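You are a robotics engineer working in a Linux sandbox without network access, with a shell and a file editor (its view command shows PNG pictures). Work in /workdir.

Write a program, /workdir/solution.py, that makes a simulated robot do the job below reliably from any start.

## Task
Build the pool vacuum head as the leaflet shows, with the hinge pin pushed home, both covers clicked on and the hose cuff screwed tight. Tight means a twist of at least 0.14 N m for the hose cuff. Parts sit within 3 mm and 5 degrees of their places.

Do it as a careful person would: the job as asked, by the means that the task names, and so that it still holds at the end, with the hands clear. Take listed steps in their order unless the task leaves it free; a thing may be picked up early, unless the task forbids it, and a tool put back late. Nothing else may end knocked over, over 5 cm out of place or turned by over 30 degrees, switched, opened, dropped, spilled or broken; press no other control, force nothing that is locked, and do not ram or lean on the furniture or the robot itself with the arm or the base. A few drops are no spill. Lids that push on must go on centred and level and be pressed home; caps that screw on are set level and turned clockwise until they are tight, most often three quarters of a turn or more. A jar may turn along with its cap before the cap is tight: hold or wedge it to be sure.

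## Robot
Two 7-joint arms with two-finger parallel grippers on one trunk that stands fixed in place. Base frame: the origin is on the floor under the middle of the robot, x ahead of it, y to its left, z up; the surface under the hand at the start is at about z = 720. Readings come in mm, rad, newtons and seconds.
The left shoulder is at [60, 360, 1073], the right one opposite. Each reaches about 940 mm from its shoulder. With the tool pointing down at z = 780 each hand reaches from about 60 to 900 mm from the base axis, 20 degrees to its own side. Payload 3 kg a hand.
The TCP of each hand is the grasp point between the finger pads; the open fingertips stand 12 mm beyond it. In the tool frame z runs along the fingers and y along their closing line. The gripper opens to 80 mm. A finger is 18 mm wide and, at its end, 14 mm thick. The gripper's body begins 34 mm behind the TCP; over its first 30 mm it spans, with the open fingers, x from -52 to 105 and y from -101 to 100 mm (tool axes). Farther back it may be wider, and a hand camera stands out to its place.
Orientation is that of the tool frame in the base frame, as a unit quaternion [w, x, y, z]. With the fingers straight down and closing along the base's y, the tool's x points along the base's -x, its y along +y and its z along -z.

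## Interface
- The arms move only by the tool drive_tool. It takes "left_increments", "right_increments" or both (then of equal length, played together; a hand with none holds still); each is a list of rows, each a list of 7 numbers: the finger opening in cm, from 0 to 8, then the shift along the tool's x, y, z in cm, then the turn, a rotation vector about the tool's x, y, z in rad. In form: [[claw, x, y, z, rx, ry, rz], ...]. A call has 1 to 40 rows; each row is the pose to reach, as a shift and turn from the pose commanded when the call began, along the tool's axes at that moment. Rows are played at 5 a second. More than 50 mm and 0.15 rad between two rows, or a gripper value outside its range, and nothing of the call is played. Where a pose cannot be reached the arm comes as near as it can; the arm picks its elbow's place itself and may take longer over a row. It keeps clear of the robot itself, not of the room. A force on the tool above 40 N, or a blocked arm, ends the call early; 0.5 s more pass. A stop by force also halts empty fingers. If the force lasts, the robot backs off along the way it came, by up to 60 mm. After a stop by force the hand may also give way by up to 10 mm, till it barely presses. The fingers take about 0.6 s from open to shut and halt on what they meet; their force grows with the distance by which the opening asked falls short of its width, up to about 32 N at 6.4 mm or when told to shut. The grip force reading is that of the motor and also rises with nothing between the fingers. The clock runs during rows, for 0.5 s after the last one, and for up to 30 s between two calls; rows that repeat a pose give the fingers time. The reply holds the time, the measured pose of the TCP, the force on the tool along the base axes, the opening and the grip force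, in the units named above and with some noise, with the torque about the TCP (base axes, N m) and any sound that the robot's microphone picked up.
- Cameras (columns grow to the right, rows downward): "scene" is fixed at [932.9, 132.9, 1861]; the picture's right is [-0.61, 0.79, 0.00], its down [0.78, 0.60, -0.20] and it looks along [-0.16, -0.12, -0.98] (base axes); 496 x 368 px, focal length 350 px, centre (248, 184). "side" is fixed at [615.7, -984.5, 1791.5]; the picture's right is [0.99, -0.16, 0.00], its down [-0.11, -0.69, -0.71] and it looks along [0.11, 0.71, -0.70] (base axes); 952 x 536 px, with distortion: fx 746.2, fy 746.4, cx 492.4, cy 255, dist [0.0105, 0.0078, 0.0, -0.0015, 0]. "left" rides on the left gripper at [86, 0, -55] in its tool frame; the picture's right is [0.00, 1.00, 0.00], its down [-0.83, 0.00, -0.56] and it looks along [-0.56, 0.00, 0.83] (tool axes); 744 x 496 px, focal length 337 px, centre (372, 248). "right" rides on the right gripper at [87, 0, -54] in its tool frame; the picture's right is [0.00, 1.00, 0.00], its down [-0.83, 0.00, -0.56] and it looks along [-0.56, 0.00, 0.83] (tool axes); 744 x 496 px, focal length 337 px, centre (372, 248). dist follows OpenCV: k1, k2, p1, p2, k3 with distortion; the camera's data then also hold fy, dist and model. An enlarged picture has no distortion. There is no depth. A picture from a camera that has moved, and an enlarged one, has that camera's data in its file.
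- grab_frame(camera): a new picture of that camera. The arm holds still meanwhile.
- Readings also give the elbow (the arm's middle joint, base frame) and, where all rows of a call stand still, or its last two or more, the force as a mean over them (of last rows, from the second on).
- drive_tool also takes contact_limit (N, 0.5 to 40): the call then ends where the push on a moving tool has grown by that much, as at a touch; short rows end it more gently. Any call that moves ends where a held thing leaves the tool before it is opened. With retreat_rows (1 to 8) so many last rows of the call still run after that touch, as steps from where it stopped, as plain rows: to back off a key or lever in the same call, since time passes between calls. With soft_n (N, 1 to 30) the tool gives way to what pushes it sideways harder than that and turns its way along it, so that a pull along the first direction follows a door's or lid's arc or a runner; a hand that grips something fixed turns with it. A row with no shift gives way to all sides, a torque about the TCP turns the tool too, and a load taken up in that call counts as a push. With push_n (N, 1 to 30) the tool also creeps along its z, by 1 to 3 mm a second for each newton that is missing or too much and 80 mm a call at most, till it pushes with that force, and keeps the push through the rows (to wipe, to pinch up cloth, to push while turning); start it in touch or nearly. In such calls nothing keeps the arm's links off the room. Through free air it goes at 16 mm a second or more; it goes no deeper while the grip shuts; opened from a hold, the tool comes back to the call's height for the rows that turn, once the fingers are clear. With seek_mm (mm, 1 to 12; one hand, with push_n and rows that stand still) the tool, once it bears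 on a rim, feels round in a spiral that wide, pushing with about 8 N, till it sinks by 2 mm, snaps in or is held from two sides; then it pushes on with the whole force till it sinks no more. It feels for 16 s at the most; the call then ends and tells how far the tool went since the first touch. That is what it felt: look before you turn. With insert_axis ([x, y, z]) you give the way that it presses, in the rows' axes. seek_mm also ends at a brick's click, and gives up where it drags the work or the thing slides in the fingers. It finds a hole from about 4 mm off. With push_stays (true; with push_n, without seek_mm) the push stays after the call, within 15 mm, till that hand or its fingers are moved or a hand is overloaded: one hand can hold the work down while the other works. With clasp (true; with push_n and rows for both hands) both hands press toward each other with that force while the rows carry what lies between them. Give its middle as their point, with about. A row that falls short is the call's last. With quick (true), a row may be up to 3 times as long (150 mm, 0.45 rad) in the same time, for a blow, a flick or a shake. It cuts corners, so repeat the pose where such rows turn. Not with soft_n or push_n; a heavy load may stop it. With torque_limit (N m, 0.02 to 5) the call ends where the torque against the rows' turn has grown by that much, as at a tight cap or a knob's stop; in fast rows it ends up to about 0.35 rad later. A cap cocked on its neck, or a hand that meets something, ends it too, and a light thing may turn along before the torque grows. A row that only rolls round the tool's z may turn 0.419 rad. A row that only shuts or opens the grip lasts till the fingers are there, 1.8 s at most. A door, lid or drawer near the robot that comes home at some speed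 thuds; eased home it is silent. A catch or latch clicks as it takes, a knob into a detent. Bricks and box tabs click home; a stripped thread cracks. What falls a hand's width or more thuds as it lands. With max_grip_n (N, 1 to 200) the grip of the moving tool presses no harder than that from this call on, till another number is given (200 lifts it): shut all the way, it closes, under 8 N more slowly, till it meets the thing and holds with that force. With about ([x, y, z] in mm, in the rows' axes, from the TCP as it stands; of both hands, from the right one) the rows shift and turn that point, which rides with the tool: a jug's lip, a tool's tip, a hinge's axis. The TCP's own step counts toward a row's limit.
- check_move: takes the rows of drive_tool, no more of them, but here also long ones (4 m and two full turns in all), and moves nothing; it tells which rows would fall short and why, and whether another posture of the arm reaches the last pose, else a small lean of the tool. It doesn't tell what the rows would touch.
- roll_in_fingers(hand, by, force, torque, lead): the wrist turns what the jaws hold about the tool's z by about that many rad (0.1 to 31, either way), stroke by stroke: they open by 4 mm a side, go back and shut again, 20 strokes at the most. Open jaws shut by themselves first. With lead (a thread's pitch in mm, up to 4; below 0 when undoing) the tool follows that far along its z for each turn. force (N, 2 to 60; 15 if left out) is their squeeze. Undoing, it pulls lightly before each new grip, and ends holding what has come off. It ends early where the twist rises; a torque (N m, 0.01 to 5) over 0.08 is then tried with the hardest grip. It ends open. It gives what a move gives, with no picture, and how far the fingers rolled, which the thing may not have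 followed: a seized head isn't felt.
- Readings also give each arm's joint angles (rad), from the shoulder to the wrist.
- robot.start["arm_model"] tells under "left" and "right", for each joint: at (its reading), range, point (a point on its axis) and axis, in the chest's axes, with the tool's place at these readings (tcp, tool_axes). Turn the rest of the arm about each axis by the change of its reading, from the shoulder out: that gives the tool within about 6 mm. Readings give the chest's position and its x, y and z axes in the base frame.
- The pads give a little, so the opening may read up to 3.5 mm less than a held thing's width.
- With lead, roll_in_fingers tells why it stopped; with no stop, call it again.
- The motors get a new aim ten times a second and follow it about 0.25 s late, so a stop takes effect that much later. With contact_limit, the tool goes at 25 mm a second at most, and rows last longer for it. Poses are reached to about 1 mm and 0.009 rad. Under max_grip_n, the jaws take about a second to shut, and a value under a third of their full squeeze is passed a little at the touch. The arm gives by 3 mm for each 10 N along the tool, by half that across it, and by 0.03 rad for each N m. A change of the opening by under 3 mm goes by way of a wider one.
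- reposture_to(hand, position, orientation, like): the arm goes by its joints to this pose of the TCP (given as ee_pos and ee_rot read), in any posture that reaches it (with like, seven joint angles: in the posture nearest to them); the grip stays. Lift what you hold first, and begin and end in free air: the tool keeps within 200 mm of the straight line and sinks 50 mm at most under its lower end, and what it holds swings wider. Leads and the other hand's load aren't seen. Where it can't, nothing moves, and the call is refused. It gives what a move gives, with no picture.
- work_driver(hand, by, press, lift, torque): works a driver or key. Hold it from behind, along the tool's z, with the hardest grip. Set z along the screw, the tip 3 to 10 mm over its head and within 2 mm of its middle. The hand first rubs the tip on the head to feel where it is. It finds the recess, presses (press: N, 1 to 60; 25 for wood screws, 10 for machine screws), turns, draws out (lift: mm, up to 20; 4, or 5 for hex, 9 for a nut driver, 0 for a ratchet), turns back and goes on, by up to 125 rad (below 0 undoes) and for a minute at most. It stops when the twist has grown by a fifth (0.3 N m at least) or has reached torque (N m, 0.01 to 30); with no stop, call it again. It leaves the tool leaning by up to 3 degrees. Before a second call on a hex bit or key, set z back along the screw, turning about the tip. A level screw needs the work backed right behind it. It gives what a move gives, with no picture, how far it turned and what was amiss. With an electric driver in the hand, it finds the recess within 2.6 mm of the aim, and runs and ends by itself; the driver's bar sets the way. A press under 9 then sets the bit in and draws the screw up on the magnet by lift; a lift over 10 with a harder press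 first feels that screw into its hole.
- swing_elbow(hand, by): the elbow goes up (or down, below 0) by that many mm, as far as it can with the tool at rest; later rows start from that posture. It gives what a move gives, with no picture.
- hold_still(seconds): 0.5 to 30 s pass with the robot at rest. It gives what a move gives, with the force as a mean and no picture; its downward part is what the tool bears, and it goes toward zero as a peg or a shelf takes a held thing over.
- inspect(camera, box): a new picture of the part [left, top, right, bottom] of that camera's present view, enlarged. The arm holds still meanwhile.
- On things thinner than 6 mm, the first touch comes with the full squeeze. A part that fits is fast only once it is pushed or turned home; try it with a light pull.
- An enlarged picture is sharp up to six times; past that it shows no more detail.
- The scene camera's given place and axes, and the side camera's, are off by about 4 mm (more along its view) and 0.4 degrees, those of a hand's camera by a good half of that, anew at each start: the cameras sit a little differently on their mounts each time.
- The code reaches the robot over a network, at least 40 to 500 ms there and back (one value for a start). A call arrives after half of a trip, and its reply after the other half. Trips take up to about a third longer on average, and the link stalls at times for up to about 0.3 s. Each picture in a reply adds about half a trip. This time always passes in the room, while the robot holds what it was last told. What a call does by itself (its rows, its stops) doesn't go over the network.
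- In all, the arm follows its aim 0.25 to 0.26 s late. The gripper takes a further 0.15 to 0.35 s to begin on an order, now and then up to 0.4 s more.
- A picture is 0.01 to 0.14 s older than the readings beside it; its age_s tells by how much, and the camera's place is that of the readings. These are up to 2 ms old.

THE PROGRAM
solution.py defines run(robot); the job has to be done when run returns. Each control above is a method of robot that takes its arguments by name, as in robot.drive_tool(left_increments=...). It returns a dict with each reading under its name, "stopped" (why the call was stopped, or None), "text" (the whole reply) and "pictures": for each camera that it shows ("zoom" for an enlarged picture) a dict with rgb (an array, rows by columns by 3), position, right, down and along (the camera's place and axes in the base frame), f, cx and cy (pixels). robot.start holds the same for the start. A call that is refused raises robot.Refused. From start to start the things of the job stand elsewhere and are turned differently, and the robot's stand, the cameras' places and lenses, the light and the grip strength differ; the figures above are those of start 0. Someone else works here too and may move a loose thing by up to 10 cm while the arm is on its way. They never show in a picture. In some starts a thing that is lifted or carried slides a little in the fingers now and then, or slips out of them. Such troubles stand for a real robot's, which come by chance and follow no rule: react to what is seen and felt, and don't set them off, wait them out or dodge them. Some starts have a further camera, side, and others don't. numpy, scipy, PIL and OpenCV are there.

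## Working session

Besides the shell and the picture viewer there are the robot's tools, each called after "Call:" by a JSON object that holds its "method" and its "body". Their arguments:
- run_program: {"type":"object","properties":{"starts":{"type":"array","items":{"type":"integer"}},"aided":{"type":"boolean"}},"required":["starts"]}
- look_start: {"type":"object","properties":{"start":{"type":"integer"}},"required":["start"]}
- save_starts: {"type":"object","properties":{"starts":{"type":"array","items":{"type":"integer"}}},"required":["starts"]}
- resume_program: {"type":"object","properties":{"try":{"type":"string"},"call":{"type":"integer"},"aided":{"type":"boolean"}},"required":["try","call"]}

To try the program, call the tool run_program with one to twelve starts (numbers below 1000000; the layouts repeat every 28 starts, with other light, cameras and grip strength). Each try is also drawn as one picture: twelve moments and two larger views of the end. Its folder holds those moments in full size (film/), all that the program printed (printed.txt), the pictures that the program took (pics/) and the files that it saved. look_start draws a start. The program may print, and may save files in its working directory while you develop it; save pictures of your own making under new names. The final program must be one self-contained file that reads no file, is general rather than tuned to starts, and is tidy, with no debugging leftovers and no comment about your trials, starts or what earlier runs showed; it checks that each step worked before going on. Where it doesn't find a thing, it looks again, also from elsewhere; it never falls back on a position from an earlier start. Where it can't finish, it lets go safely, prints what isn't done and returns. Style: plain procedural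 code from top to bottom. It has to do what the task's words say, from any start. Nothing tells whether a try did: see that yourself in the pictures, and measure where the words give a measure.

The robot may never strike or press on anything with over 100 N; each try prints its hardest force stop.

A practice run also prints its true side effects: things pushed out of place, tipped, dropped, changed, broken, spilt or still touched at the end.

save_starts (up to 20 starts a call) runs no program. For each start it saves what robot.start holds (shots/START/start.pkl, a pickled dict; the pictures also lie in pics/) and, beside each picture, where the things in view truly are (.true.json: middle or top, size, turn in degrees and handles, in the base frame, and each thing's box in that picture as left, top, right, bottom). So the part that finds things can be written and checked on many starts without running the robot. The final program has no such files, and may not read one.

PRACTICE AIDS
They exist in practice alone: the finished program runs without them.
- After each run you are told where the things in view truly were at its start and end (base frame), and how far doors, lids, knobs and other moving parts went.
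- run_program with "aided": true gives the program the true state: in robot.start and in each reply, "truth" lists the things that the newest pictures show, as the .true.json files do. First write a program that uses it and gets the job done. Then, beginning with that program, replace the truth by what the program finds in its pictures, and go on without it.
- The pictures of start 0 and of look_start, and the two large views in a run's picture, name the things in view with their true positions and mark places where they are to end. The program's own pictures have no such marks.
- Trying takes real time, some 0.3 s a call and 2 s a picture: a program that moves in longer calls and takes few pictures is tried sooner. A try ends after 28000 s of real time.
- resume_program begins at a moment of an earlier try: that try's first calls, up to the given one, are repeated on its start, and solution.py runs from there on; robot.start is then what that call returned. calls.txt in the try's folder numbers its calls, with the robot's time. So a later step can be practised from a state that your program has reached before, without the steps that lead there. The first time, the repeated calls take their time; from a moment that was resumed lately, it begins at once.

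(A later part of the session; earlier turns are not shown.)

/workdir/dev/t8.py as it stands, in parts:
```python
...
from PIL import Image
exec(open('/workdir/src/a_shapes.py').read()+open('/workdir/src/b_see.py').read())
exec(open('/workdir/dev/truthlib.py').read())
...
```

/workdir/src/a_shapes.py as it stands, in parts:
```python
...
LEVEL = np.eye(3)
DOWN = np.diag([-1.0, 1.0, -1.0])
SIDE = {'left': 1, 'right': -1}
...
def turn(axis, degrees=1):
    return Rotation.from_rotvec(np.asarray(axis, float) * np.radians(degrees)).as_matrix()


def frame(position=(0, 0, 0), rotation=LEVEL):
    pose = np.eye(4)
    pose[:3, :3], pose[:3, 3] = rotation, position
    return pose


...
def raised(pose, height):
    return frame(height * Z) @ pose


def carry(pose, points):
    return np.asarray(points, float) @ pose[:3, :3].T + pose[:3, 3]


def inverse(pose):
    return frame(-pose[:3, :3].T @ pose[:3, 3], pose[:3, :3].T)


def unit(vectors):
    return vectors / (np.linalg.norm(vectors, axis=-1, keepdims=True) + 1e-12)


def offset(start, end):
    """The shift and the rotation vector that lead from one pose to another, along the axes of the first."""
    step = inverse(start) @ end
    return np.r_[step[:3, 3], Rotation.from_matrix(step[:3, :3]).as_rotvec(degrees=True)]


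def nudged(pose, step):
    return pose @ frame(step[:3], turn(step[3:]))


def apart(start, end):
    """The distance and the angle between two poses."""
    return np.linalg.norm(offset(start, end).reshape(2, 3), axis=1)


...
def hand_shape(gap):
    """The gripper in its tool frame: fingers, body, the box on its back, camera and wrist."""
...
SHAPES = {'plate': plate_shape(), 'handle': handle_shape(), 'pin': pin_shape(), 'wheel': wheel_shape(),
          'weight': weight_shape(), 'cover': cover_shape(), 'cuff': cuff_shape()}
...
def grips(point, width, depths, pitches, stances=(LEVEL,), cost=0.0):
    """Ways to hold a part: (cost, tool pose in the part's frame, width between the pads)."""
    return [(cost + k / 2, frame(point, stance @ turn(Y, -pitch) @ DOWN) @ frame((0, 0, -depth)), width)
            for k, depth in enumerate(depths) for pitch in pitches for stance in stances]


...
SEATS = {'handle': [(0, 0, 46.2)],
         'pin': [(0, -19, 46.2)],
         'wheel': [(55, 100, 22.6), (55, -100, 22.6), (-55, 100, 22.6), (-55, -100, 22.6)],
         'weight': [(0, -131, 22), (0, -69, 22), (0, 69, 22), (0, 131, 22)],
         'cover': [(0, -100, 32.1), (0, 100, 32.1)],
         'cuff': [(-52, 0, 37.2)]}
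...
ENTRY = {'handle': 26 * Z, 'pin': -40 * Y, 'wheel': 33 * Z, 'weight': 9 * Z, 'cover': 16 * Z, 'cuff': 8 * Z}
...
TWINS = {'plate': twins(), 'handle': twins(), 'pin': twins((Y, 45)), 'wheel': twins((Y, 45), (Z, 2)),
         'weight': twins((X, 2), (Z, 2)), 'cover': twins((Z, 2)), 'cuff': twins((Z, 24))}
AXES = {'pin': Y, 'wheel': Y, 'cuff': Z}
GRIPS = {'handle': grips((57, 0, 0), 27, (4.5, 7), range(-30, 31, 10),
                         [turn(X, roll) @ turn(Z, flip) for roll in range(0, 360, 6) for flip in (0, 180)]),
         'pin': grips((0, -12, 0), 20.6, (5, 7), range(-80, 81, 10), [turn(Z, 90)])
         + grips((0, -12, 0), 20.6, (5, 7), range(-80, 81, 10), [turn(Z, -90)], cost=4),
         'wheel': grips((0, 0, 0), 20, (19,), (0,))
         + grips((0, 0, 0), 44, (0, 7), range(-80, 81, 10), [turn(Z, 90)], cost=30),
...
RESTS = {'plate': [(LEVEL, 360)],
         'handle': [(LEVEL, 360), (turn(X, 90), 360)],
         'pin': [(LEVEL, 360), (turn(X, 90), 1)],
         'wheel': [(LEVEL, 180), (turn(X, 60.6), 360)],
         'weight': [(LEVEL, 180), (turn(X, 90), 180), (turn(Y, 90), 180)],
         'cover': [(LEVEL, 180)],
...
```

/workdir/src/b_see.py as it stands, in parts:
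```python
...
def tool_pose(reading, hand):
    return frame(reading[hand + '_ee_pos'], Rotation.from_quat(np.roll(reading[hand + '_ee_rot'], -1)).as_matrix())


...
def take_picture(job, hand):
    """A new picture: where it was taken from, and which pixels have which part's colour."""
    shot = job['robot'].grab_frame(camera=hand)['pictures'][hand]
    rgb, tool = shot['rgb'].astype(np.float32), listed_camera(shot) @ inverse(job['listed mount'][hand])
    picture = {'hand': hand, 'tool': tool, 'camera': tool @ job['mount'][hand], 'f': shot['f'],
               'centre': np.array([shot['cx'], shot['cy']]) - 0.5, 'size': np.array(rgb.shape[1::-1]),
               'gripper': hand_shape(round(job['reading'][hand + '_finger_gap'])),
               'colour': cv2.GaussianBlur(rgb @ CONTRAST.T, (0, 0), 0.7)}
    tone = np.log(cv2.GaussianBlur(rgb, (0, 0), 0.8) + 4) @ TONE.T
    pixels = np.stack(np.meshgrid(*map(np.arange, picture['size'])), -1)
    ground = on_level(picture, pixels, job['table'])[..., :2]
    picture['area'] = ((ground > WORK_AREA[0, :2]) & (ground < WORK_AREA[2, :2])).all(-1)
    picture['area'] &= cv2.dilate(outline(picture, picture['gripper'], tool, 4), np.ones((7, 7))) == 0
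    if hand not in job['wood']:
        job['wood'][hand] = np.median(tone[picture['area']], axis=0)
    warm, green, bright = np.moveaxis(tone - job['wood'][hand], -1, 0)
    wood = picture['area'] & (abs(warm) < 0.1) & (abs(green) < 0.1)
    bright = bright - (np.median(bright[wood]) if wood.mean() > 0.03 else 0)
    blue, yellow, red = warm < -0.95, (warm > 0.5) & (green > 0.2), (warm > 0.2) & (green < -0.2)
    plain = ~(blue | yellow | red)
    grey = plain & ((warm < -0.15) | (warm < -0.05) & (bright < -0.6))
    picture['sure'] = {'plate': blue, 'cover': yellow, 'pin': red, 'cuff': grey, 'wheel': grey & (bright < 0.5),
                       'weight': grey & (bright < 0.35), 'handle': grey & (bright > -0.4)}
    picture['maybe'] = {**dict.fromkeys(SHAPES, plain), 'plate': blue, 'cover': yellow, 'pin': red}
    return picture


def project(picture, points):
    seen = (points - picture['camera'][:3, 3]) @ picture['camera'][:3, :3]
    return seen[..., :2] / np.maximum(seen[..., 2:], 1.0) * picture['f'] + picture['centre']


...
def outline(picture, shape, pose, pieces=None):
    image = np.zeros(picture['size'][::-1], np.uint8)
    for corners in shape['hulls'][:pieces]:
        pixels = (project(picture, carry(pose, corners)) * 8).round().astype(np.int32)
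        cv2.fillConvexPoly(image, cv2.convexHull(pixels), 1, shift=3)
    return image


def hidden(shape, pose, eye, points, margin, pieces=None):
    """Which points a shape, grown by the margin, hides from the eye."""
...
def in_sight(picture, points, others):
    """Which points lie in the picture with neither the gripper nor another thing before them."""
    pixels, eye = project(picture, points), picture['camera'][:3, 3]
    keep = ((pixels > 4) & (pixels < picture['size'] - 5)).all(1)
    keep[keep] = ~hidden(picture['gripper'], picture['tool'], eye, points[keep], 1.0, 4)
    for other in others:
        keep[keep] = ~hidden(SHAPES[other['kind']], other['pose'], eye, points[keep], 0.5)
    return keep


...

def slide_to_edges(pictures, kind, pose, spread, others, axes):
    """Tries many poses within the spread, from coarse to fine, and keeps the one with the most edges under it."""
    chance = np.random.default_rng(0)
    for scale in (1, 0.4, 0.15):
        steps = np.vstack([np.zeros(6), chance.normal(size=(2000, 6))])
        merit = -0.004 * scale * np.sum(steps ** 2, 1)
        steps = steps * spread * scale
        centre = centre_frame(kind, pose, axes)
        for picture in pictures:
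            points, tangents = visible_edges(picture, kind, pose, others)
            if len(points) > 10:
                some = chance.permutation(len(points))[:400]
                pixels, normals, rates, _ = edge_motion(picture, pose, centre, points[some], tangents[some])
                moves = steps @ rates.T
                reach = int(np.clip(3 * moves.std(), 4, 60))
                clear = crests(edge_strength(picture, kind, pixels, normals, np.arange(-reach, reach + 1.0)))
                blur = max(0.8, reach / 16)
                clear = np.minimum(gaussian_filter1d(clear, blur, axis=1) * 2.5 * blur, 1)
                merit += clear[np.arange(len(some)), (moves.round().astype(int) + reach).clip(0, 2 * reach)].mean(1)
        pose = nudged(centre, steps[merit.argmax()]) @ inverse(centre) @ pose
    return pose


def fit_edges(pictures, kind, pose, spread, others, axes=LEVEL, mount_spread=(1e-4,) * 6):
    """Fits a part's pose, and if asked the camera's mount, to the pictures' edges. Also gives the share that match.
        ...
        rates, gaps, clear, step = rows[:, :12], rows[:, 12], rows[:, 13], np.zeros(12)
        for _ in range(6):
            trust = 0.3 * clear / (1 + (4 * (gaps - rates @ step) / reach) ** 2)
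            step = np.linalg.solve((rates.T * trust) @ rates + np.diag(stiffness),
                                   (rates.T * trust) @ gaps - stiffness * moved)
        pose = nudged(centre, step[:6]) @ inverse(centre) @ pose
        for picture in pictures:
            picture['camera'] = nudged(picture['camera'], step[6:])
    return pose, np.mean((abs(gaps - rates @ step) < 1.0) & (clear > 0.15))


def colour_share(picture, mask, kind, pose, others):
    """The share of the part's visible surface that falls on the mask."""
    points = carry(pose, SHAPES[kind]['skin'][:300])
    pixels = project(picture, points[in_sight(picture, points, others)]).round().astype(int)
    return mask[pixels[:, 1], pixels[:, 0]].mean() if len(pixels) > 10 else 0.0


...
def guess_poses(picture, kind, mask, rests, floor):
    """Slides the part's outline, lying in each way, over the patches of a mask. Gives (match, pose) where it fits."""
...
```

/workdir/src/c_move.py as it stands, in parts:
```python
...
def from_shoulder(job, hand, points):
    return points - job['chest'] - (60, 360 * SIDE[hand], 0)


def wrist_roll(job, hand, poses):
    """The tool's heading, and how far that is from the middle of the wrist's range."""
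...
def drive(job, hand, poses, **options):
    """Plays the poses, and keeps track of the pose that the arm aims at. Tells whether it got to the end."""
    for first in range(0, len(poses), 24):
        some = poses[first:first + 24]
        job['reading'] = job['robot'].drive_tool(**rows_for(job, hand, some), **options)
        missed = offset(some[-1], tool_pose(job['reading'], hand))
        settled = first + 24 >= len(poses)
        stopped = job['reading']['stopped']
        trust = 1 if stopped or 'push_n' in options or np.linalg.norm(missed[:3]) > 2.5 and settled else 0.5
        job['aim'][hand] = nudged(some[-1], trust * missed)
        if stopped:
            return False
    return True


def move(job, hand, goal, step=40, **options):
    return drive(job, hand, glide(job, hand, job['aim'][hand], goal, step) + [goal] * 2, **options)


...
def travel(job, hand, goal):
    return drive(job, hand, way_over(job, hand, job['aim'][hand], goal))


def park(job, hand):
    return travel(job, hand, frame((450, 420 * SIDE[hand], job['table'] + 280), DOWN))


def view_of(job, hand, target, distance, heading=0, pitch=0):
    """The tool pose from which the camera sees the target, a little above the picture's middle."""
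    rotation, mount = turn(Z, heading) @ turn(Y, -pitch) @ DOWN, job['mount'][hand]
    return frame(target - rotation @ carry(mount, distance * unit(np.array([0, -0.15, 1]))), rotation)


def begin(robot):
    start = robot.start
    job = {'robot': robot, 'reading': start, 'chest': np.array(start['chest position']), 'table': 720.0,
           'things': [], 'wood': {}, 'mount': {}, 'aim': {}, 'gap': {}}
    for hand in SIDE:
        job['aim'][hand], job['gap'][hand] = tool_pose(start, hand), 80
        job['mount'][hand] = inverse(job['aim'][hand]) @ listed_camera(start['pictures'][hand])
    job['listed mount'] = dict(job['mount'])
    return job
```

View /workdir/m1.png

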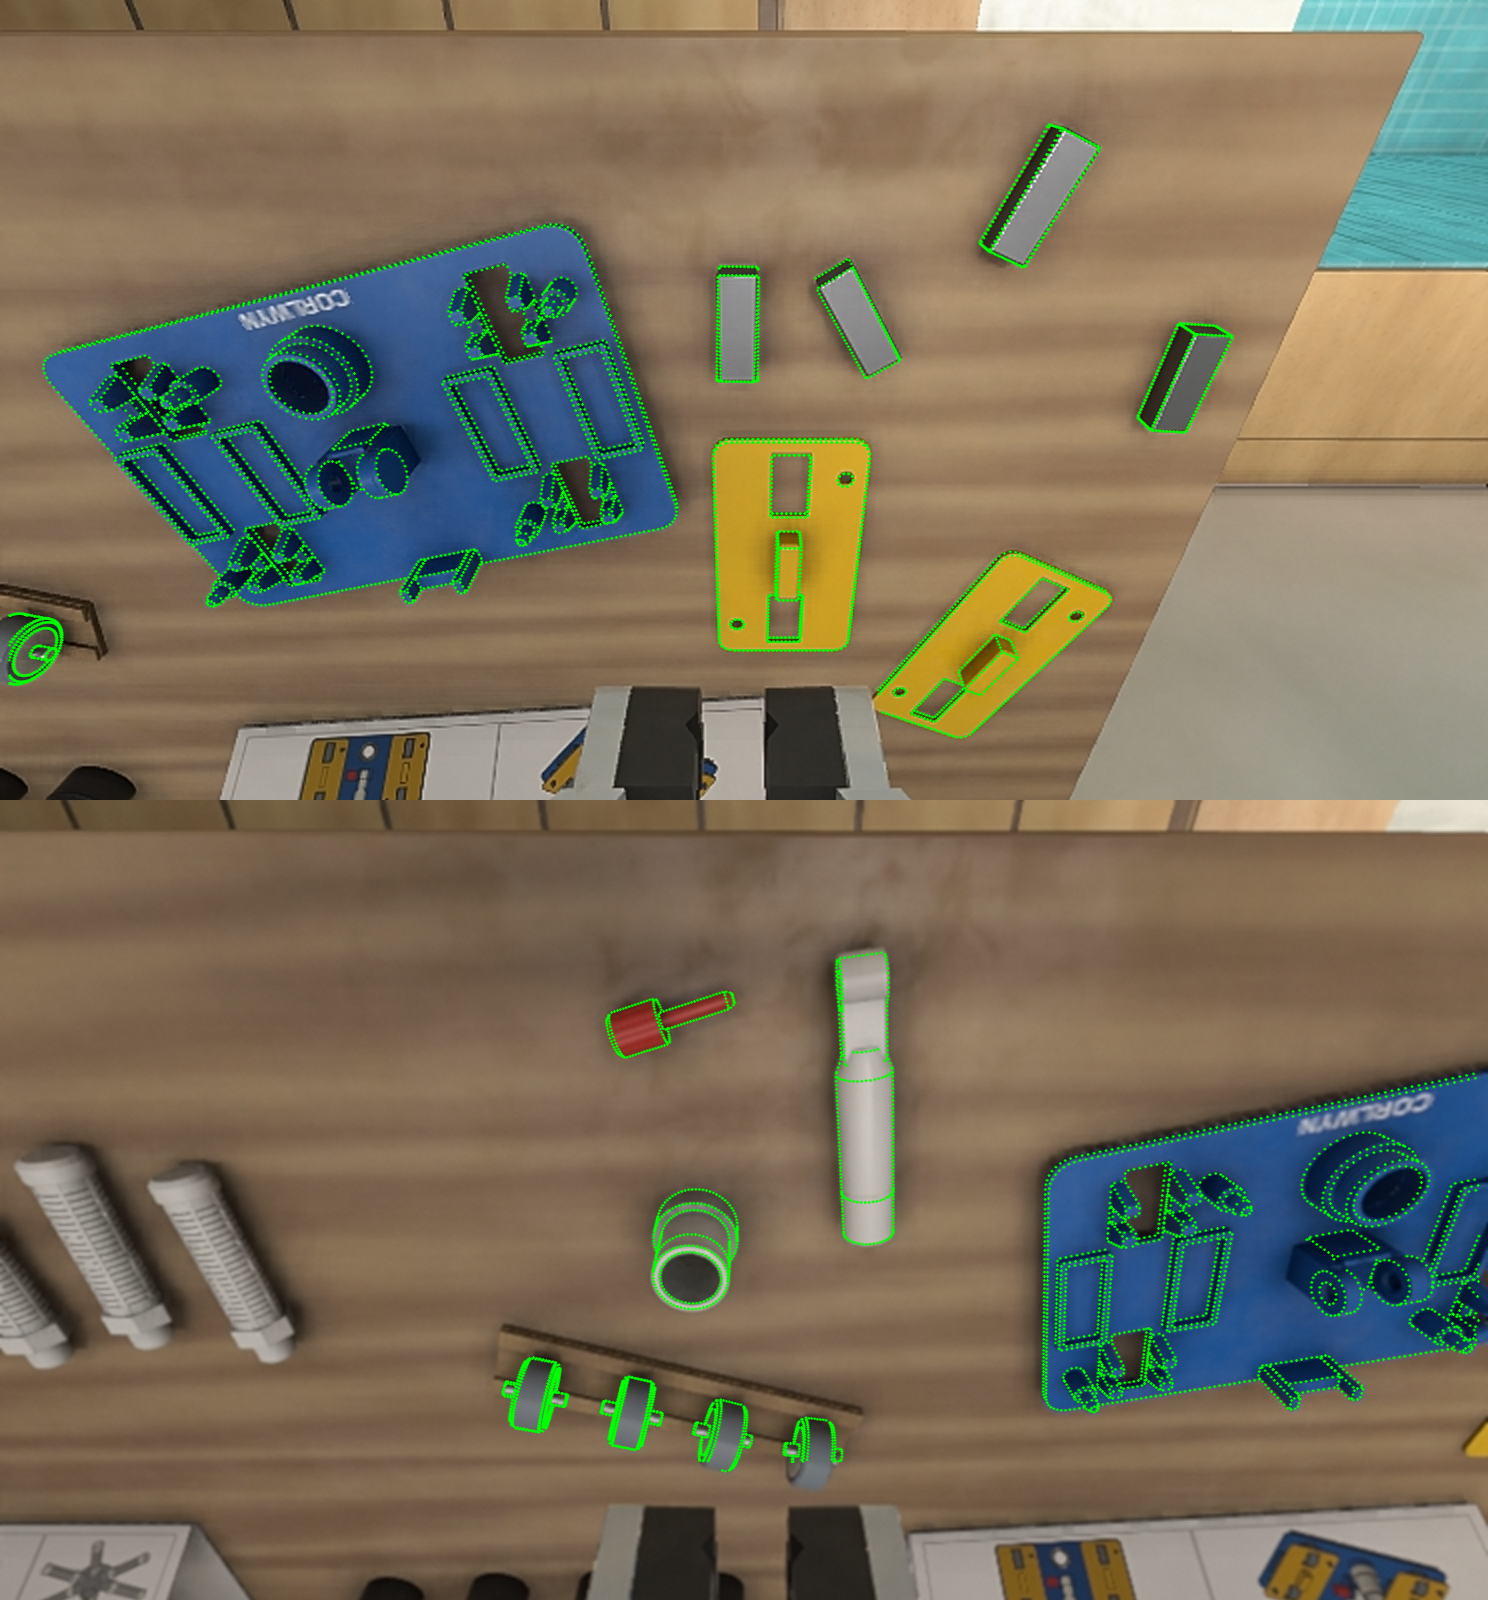

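```bash
cd /workdir && python - <<'EOF'
p='src/b_see.py'; s=open(p).read()
s=s.replace('''    for other in others:
        keep[keep] = ~hidden(SHAPES[other['kind']], other['pose'], eye, points[keep], 0.5)''','''    for kind, pose in others:
        keep[keep] = ~hidden(SHAPES[kind], pose, eye, points[keep], 0.5)''')
s=s.replace('''    return pose, np.mean((abs(gaps - rates @ step) < 1.0) & (clear > 0.15))
''','''    return untwisted(kind, pose, first), np.mean((abs(gaps - rates @ step) < 1.0) & (clear > 0.15))
''')
s=s.replace('''def slide_to_edges(''','''def untwisted(kind, pose, like):
    """A round part's pose, turned about its own axis so that it is nearest to another."""
    if kind not in AXES:
        return pose
    old, new = like[:3, :3] @ AXES[kind], pose[:3, :3] @ AXES[kind]
    angle = np.degrees(np.arctan2(np.linalg.norm(np.cross(old, new)), old @ new))
    return frame(pose[:3, 3], turn(unit(np.cross(old, new)), angle) @ like[:3, :3])


def slide_to_edges(''')
s=s.replace('''    picture = {'hand': hand,''','''    job['tool'][hand] = tool
    picture = {'hand': hand,''')
open(p,'w').write(s)

p='src/c_move.py'; s=open(p).read()
s=s[:s.index('def begin(robot)')].rstrip()+'\n'
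s=s.replace('''        missed = offset(some[-1], tool_pose(job['reading'], hand))
''','''        job['tool'][hand] = tool_pose(job['reading'], hand)
        missed = offset(some[-1], job['tool'][hand])
''')
s=s.replace('''def view_of(''','''def set_fingers(job, hand, gap):
    """Opens or shuts the fingers, and gives the gap that they come to."""
    job['gap'][hand] = min(gap, 80)
    drive(job, hand, [job['aim'][hand]] * 4)
    return job['reading'][hand + '_finger_gap']


def view_of(''')
s=s.replace('''def park(job, hand):
    return travel(job, hand, frame((450, 420 * SIDE[hand], job['table'] + 280), DOWN))
''','''def park(job, hand):
    rest = frame((450, 420 * SIDE[hand], job['table'] + 280), DOWN)
    if apart(job['aim'][hand], rest).max() > 20:
        travel(job, hand, rest)


def make_room(job, hand):
    park(job, 'left' if hand == 'right' else 'right')
''')
open(p,'w').write(s)

p='src/a_shapes.py'; s=open(p).read()
s=s.replace("""GRIPS = {'handle':""","""GRIPS = {'plate': grips((0, 1.6, 46.2), 40.4, (3,), range(-40, 41, 10), [LEVEL, turn(Z, 180)]),
         'pinned plate': grips((0, -10.6, 46.2), 64.8, (3,), range(-40, 41, 10), [LEVEL, turn(Z, 180)]),
         'handle':""")
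open(p,'w').write(s)
EOF
cat > src/d_find.py <<'EOF'


# ---------------------------------------------------------------- Keeping track of the parts
# A thing has a kind, is on the table, on the plate or in a hand, and has its place in the frame of that.

COUNTS = {'plate': 1, **{kind: len(seats) for kind, seats in SEATS.items()}}
LYING = (4, 4, 1.5, 0.5, 0.5, 5)
HELD = (3, 0.4, 3, 1.5, 6, 1.5)
SET_DOWN = (2, 2, 3, 6, 6, 3)
STEADY = (2, 2, 0.5, 0.1, 0.1, 1)
# Rounds of views that cover the table, as (hand, x, y, heading); later rounds look from elsewhere.
SURVEYS = [[('left', 640, 260, 0), ('right', 640, -260, 0)],
           [('left', 700, 380, -20), ('left', 600, 90, 0), ('right', 700, -360, 20), ('right', 600, -90, 0)],
           [('left', 660, 200, 70), ('left', 700, 250, -80), ('right', 660, -200, -70), ('right', 700, -250, 80)]]


class Unfinished(Exception):
    """The job cannot go on."""


def base_of(job, on):
    if on in SIDE:
        return job['tool'][on]
    return pose_of(job, job['plate']) if on == 'plate' else np.eye(4)


def pose_of(job, thing):
    return base_of(job, thing['on']) @ thing['place']


def attach(job, thing, on, pose):
    thing.update(on=on, place=inverse(base_of(job, on)) @ pose)


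def others_than(job, thing):
    return [(other['kind'], pose_of(job, other)) for other in job['things'] if other is not thing]


def forget(job, thing):
    job['things'] = [other for other in job['things'] if other is not thing]


def measure(job, pictures, thing, spread, axes=LEVEL):
    """Corrects a thing's place by the pictures, and tells whether it is there."""
    kind, others = thing['kind'], others_than(job, thing)
    pose, share = fit_edges(pictures, kind, pose_of(job, thing), spread, others, axes)
    colour = max(colour_share(picture, picture['maybe'][kind], kind, pose, others) for picture in pictures)
    found = share > 0.3 and colour > 0.7
    if found:
        attach(job, thing, thing['on'], pose)
    return found


def sightings(job, picture, kind, rests):
    """The places where a part of this kind may lie in the picture, as (score, kind, pose, picture)."""
    found, known = [], others_than(job, None)
    mask = picture['sure'][kind] & picture['area']
    for other, pose in known:
        if other != 'plate':
            mask &= outline(picture, SHAPES[other], pose) == 0
    for match, pose in guess_poses(picture, kind, mask, rests, job['table'] + 4 * (kind == 'wheel')):
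        pose, share = fit_edges([picture], kind, pose, (4, 4, 1, 0.3, 0.3, 6), known)
        found.append((match + share, kind, pose, picture))
    return found


def lacking(job):
    have = [thing['kind'] for thing in job['things']]
    return [kind for kind, count in COUNTS.items() if have.count(kind) < count]


def taken(job, picture, kind, pose):
    """Whether another part already accounts for this spot of the picture."""
    points = carry(pose, SHAPES[kind]['skin'][:200])
    column, row = project(picture, points).round().astype(int).clip(0, picture['size'] - 1).T
    return any(outline(picture, SHAPES[other], place)[row, column].mean() > 0.45
               for other, place in others_than(job, None) if other != 'plate')


def take_in(job, pictures, kinds, any_way_up):
    """Adds the likeliest sightings of these kinds to the known things."""
    found = [sighting for picture in pictures for kind in kinds
             for sighting in sightings(job, picture, kind, RESTS[kind][:None if any_way_up else 1])]
    for score, kind, pose, picture in sorted(found, key=lambda sighting: -sighting[0]):
        if score > 1.25 and kind in lacking(job) and (kind == 'plate' or not taken(job, picture, kind, pose)):
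            thing = job['plate'] if kind == 'plate' else {'kind': kind}
            attach(job, thing, 'table', pose)
            job['things'].append(thing)


def survey(job):
    """Finds the plate and all loose parts afresh."""
    job['things'] = [thing for thing in job['things'] if thing['on'] != 'table']
    for attempt, views in enumerate(SURVEYS):
        pictures = []
        for hand, x, y, heading in views:
            if abs(y) < 230 or abs(job['aim']['left' if hand == 'right' else 'right'][1, 3]) < 230:
                make_room(job, hand)
            travel(job, hand, frame((x, y, job['table'] + 290), turn(Z, heading) @ DOWN))
            pictures.append(take_picture(job, hand))
        if 'plate' in lacking(job):
            take_in(job, pictures, ['plate'], False)
        if 'plate' not in lacking(job):
            take_in(job, pictures, lacking(job), attempt > 0)
        if not lacking(job):
            return
    raise Unfinished('cannot find the ' + ' and the '.join(lacking(job)))


def calibrate(job, hand):
    """Measures how the camera really sits on the hand, and the table's height, from views round the plate."""
    plate, pictures = job['plate'], []
    make_room(job, hand)
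    target = carry(plate['place'], (0, 40 * SIDE[hand], 20))
    for heading, pitch, distance in ((0, 0, 260), (0, 25, 240), (70, 0, 220), (0, -20, 200), (-70, 0, 220)):
        travel(job, hand, view_of(job, hand, target, distance, heading - 30 * SIDE[hand], pitch))
        pictures.append(take_picture(job, hand))
    for spread in ((3, 3, 3, 0.1, 0.1, 1), (1, 1, 3, 0.1, 0.1, 0.3)):
        pose, share = fit_edges(pictures, 'plate', plate['place'], spread, others_than(job, plate),
                                mount_spread=(2, 2, 3, 0.3, 0.3, 0.3))
    if share < 0.5:
        return False
    plate['place'], job['table'] = pose, pose[2, 3]
    job['mount'][hand] = inverse(pictures[0]['tool']) @ pictures[0]['camera']
    return True
EOF
cat > src/e_plan.py <<'EOF'


# ---------------------------------------------------------------- Choosing hand and grip

PICK_ROOM, RELEASE_ROOM = 14, 7
HOME = np.array([660, -10, 0])


def strain(job, hand, poses):
    """How awkward each tool pose is for the arm; infinite where it is out of reach."""
    way = from_shoulder(job, hand, poses[..., :3, 3] - 207 * poses[..., :3, 2])
    along = np.sum(way * poses[..., :3, 2], -1)
    stretch = np.hypot(along, np.sqrt(np.maximum(np.sum(way ** 2, -1) - along ** 2, 0)) - 88)
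    lean = np.degrees(np.arccos(np.clip(-poses[..., 2, 2], -1, 1)))
    roll = abs(wrist_roll(job, hand, poses)[1])
    cost = (lean / 20) ** 2 + (roll / 90) ** 2 + (np.maximum(stretch - 680, 0) / 15) ** 2
    return np.where((stretch > 708) | (lean > 65) | (roll > 150), np.inf, cost)


def cloud_of(parts):
    return np.vstack([np.zeros((0, 3))] + [carry(pose, np.vstack([SHAPES[kind]['skin'], SHAPES[kind]['points']]))
                                           for kind, pose in parts])


def clearance(tool, gap, cloud):
    """How near the hand comes to any of the points."""
    shape = hand_shape(round(gap))
    local = carry(inverse(tool), cloud)
    local = local[(abs(local[:, :2]) < 115).all(1) & (local[:, 2] < 22)]
    return min((local @ planes[:, :3].T + planes[:, 3]).max(1).min(initial=10) for planes in shape['planes'])


def crowding(job, tool, gap, cloud):
    """How close the hand comes to the table, the stock behind the parts and other things, on its way down."""
    corners = carry(tool, hand_shape(round(gap))['corners'])
    room = (corners[:, 2] - job['table'] - 1.4 * np.maximum(corners[:, 0] - 945, 0)).min()
    for height in (0, 12, 28, 50):
        if room > 1.5:
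            room = min(room, clearance(raised(tool, height), gap, cloud))
    return np.inf if room <= 1.5 else max(0, 8 - room) ** 2 / 8


def plan_move(job, thing, goal, choices):
    """The easiest way to take a part to the goal: the hand, and its pose in the part's frame at both ends."""
    kind = thing['kind']
    holds = TWINS[kind] @ np.array([tool for _, tool, _ in choices])[:, None]
    ends = pose_of(job, thing), goal
    riding = [other for other in job['things'] if other['on'] == kind]
    cloud = cloud_of([(other['kind'], pose_of(job, other)) for other in job['things']
                      if other is not thing and other['on'] != kind])
    own = cloud_of([(kind, np.eye(4))] + [(other['kind'], other['place']) for other in riding])
    costs = np.array([[strain(job, hand, end @ holds) for end in ends] for hand in SIDE])
    checked = np.zeros(costs.shape[1:], bool)
    while True:
        totals = costs.min(3).sum(1) + [cost for cost, _, _ in choices]
        arm, grip = np.unravel_index(totals.argmin(), totals.shape)
        if totals[arm, grip] == np.inf:
            return None
        twin, width = costs[arm, :, grip].argmin(1), choices[grip][2]
        if checked[(0, 1), grip, twin].all():
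            return {'hand': list(SIDE)[arm], 'width': width, 'cost': totals[arm, grip],
                    'pick': holds[grip, twin[0]], 'put': holds[grip, twin[1]]}
        if clearance(holds[grip, 0], width + RELEASE_ROOM, own) < 1:
            costs[:, :, grip] = np.inf
        for end, room in enumerate((PICK_ROOM, RELEASE_ROOM)):
            if not checked[end, grip, twin[end]]:
                checked[end, grip, twin[end]] = True
                tool = ends[end] @ holds[grip, twin[end]]
                costs[:, end, grip, twin[end]] += crowding(job, tool, width + room, cloud)


def plate_path(job, home):
    """Small steps, clear of the loose parts, that take the plate as near to home as it gets."""
    start = job['plate']['place']
    loose = [(thing['kind'], thing['place']) for thing in job['things'] if thing['on'] == 'table']
    cloud = np.vstack([np.zeros((0, 3))] + [carry(pose, SHAPES[kind]['corners']) for kind, pose in loose
                                            if kind != 'plate'])
    origin = np.array([*start[:2, 3], np.degrees(np.arctan2(start[1, 0], start[0, 0]))])

    def place(cell):
        x, y, heading = origin + np.multiply(cell, (5, 5, 2))
        return frame((x, y, start[2, 3]), turn(Z, heading))

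    def room(cell):
        return (abs(carry(inverse(place(cell)), cloud)[:, :2]) - (90, 150)).max(1).min(initial=99)

    def cost(cell):
        return np.linalg.norm((origin + np.multiply(cell, (5, 5, 2)) - home) * (1, 1, 2))

    paths, frontier = {(0, 0, 0): []}, [(0, 0, 0)]
    for _ in range(1500):
        if not frontier or cost(frontier[0]) < 4.1:
            break
        cell = frontier.pop(0)
        for step in product((-1, 0, 1), repeat=3):
            near = tuple(np.add(cell, step))
            if near not in paths and room(near) >= min(14, room(cell)):
                paths[near] = paths[cell] + [place(near)]
                insort(frontier, near, key=cost)
    return paths[min(paths, key=cost)]
EOF
cat > src/f_do.py <<'EOF'


# ---------------------------------------------------------------- Picking and placing

def over(job, thing, grip):
    """The tool's pose over a part, with the fingertips just above it."""
    tool = pose_of(job, thing) @ grip
    top = carry(pose_of(job, thing), SHAPES[thing['kind']]['corners'])[:, 2].max()
    return raised(tool, top + 22 - tool[2, 3])


def backed_off(tool):
    return nudged(raised(tool, 35), (0, 0, -40, 0, 0, 0))


def grasp(job, thing, plan):
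    """Looks at a part from two heights, comes down on it and shuts the fingers. Tells whether they hold it."""
    hand, grip = plan['hand'], plan['pick']
    make_room(job, hand)
    job['gap'][hand] = min(plan['width'] + PICK_ROOM, 80)
    travel(job, hand, backed_off(over(job, thing, grip)))
    if not measure(job, [take_picture(job, hand)], thing, LYING):
        return False
    move(job, hand, over(job, thing, grip))
    if not measure(job, [take_picture(job, hand)], thing, np.multiply(LYING, 0.5)):
        return False
    move(job, hand, over(job, thing, grip))
    if move(job, hand, pose_of(job, thing) @ grip, contact_limit=5):
        if -5 < set_fingers(job, hand, 0) - plan['width'] < 4:
            thing.update(on=hand, place=inverse(grip))
            return True
    let_go(job, hand, plan['width'] + PICK_ROOM)
    return False


def let_go(job, hand, gap):
    """Opens the fingers and draws them straight up."""
    for thing in job['things']:
        if thing['on'] == hand:
            attach(job, thing, 'table', pose_of(job, thing))
    set_fingers(job, hand, gap)
    move(job, hand, raised(job['aim'][hand], 45), 15)


def holding(job, plan):
    return abs(job['reading'][plan['hand'] + '_finger_gap'] - plan['width']) < 6


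def shift_plate(job, home=HOME):
    """Slides the plate, held by its hinge, to where both hands reach all of it."""
    plate = job['plate']
    for _ in range(4):
        path = plate_path(job, home)
        if len(path) < 3:
            return
        pinned = any(thing['kind'] == 'pin' and thing['on'] == 'plate' for thing in job['things'])
        plan = plan_move(job, plate, path[-1], GRIPS['pinned plate' if pinned else 'plate'])
        if plan is None:
            return
        if grasp(job, plate, plan):
            hand, path = plan['hand'], plate_path_held(job, home)
            tools = [pose @ plan['pick'] for pose in path]
            arrived = drive(job, hand, [raised(tool, 3) for tool in tools] + tools[-1:] * 2, contact_limit=12)
            let_go(job, hand, plan['width'] + PICK_ROOM)
            if arrived and measure(job, [take_picture(job, hand)], plate, STEADY):
                return
        survey(job)


def plate_path_held(job, home):
    hand = job['plate']['on']
    attach(job, job['plate'], 'table', pose_of(job, job['plate']))
    path = [job['plate']['place'], *plate_path(job, home)]
    attach(job, job['plate'], hand, pose_of(job, job['plate']))
    return path


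def seat_error(kind, place, seat):
    """How far a part's middle is from where it belongs, along the plate's axes, and by what angle it is turned."""
    middle = SHAPES[kind]['middle']
    angle = min(apart(untwisted(kind, place @ twin, np.eye(4)), frame(seat))[1] for twin in TWINS[kind])
    return carry(place, middle) - middle - seat, angle


def sits_in(thing, seat):
    if thing['on'] != 'plate':
        return False
    shift, angle = seat_error(thing['kind'], thing['place'], seat)
    return np.linalg.norm(shift) < 2.5 and angle < 4


def tool_for(job, thing, target, shift):
    return pose_of(job, job['plate']) @ frame(shift) @ target @ inverse(thing['place'])


def line_up(job, thing, plan, target):
    """Brings the held part before its seat, measuring both in one picture. Tells whether it got there."""
    hand, entry = plan['hand'], ENTRY[thing['kind']]
    if not travel(job, hand, tool_for(job, thing, target, entry + 25 * Z)):
        return False
    for look in range(5):
        picture = take_picture(job, hand)
        if not (holding(job, plan) and measure(job, [picture], job['plate'], STEADY)
                and measure(job, [picture], thing, HELD, picture['tool'][:3, :3])):
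            return False
        goal = tool_for(job, thing, target, entry)
        distance, angle = apart(picture['tool'], goal)
        if not move(job, hand, goal, contact_limit=4):
            return False
        if distance < 1.2 and angle < 1.2:
            return True
    return False


def put_in(job, thing, plan, seat):
    """Takes the held part to its seat, pushes it in and lets go. Tells whether it is in."""
    hand, kind = plan['hand'], thing['kind']
    target = frame(seat) @ plan['put'] @ inverse(plan['pick']) @ inverse(twin_between(plan))
    return target


def twin_between(plan):
    return np.eye(4)
EOF
echo
```

```text
(no output)
```

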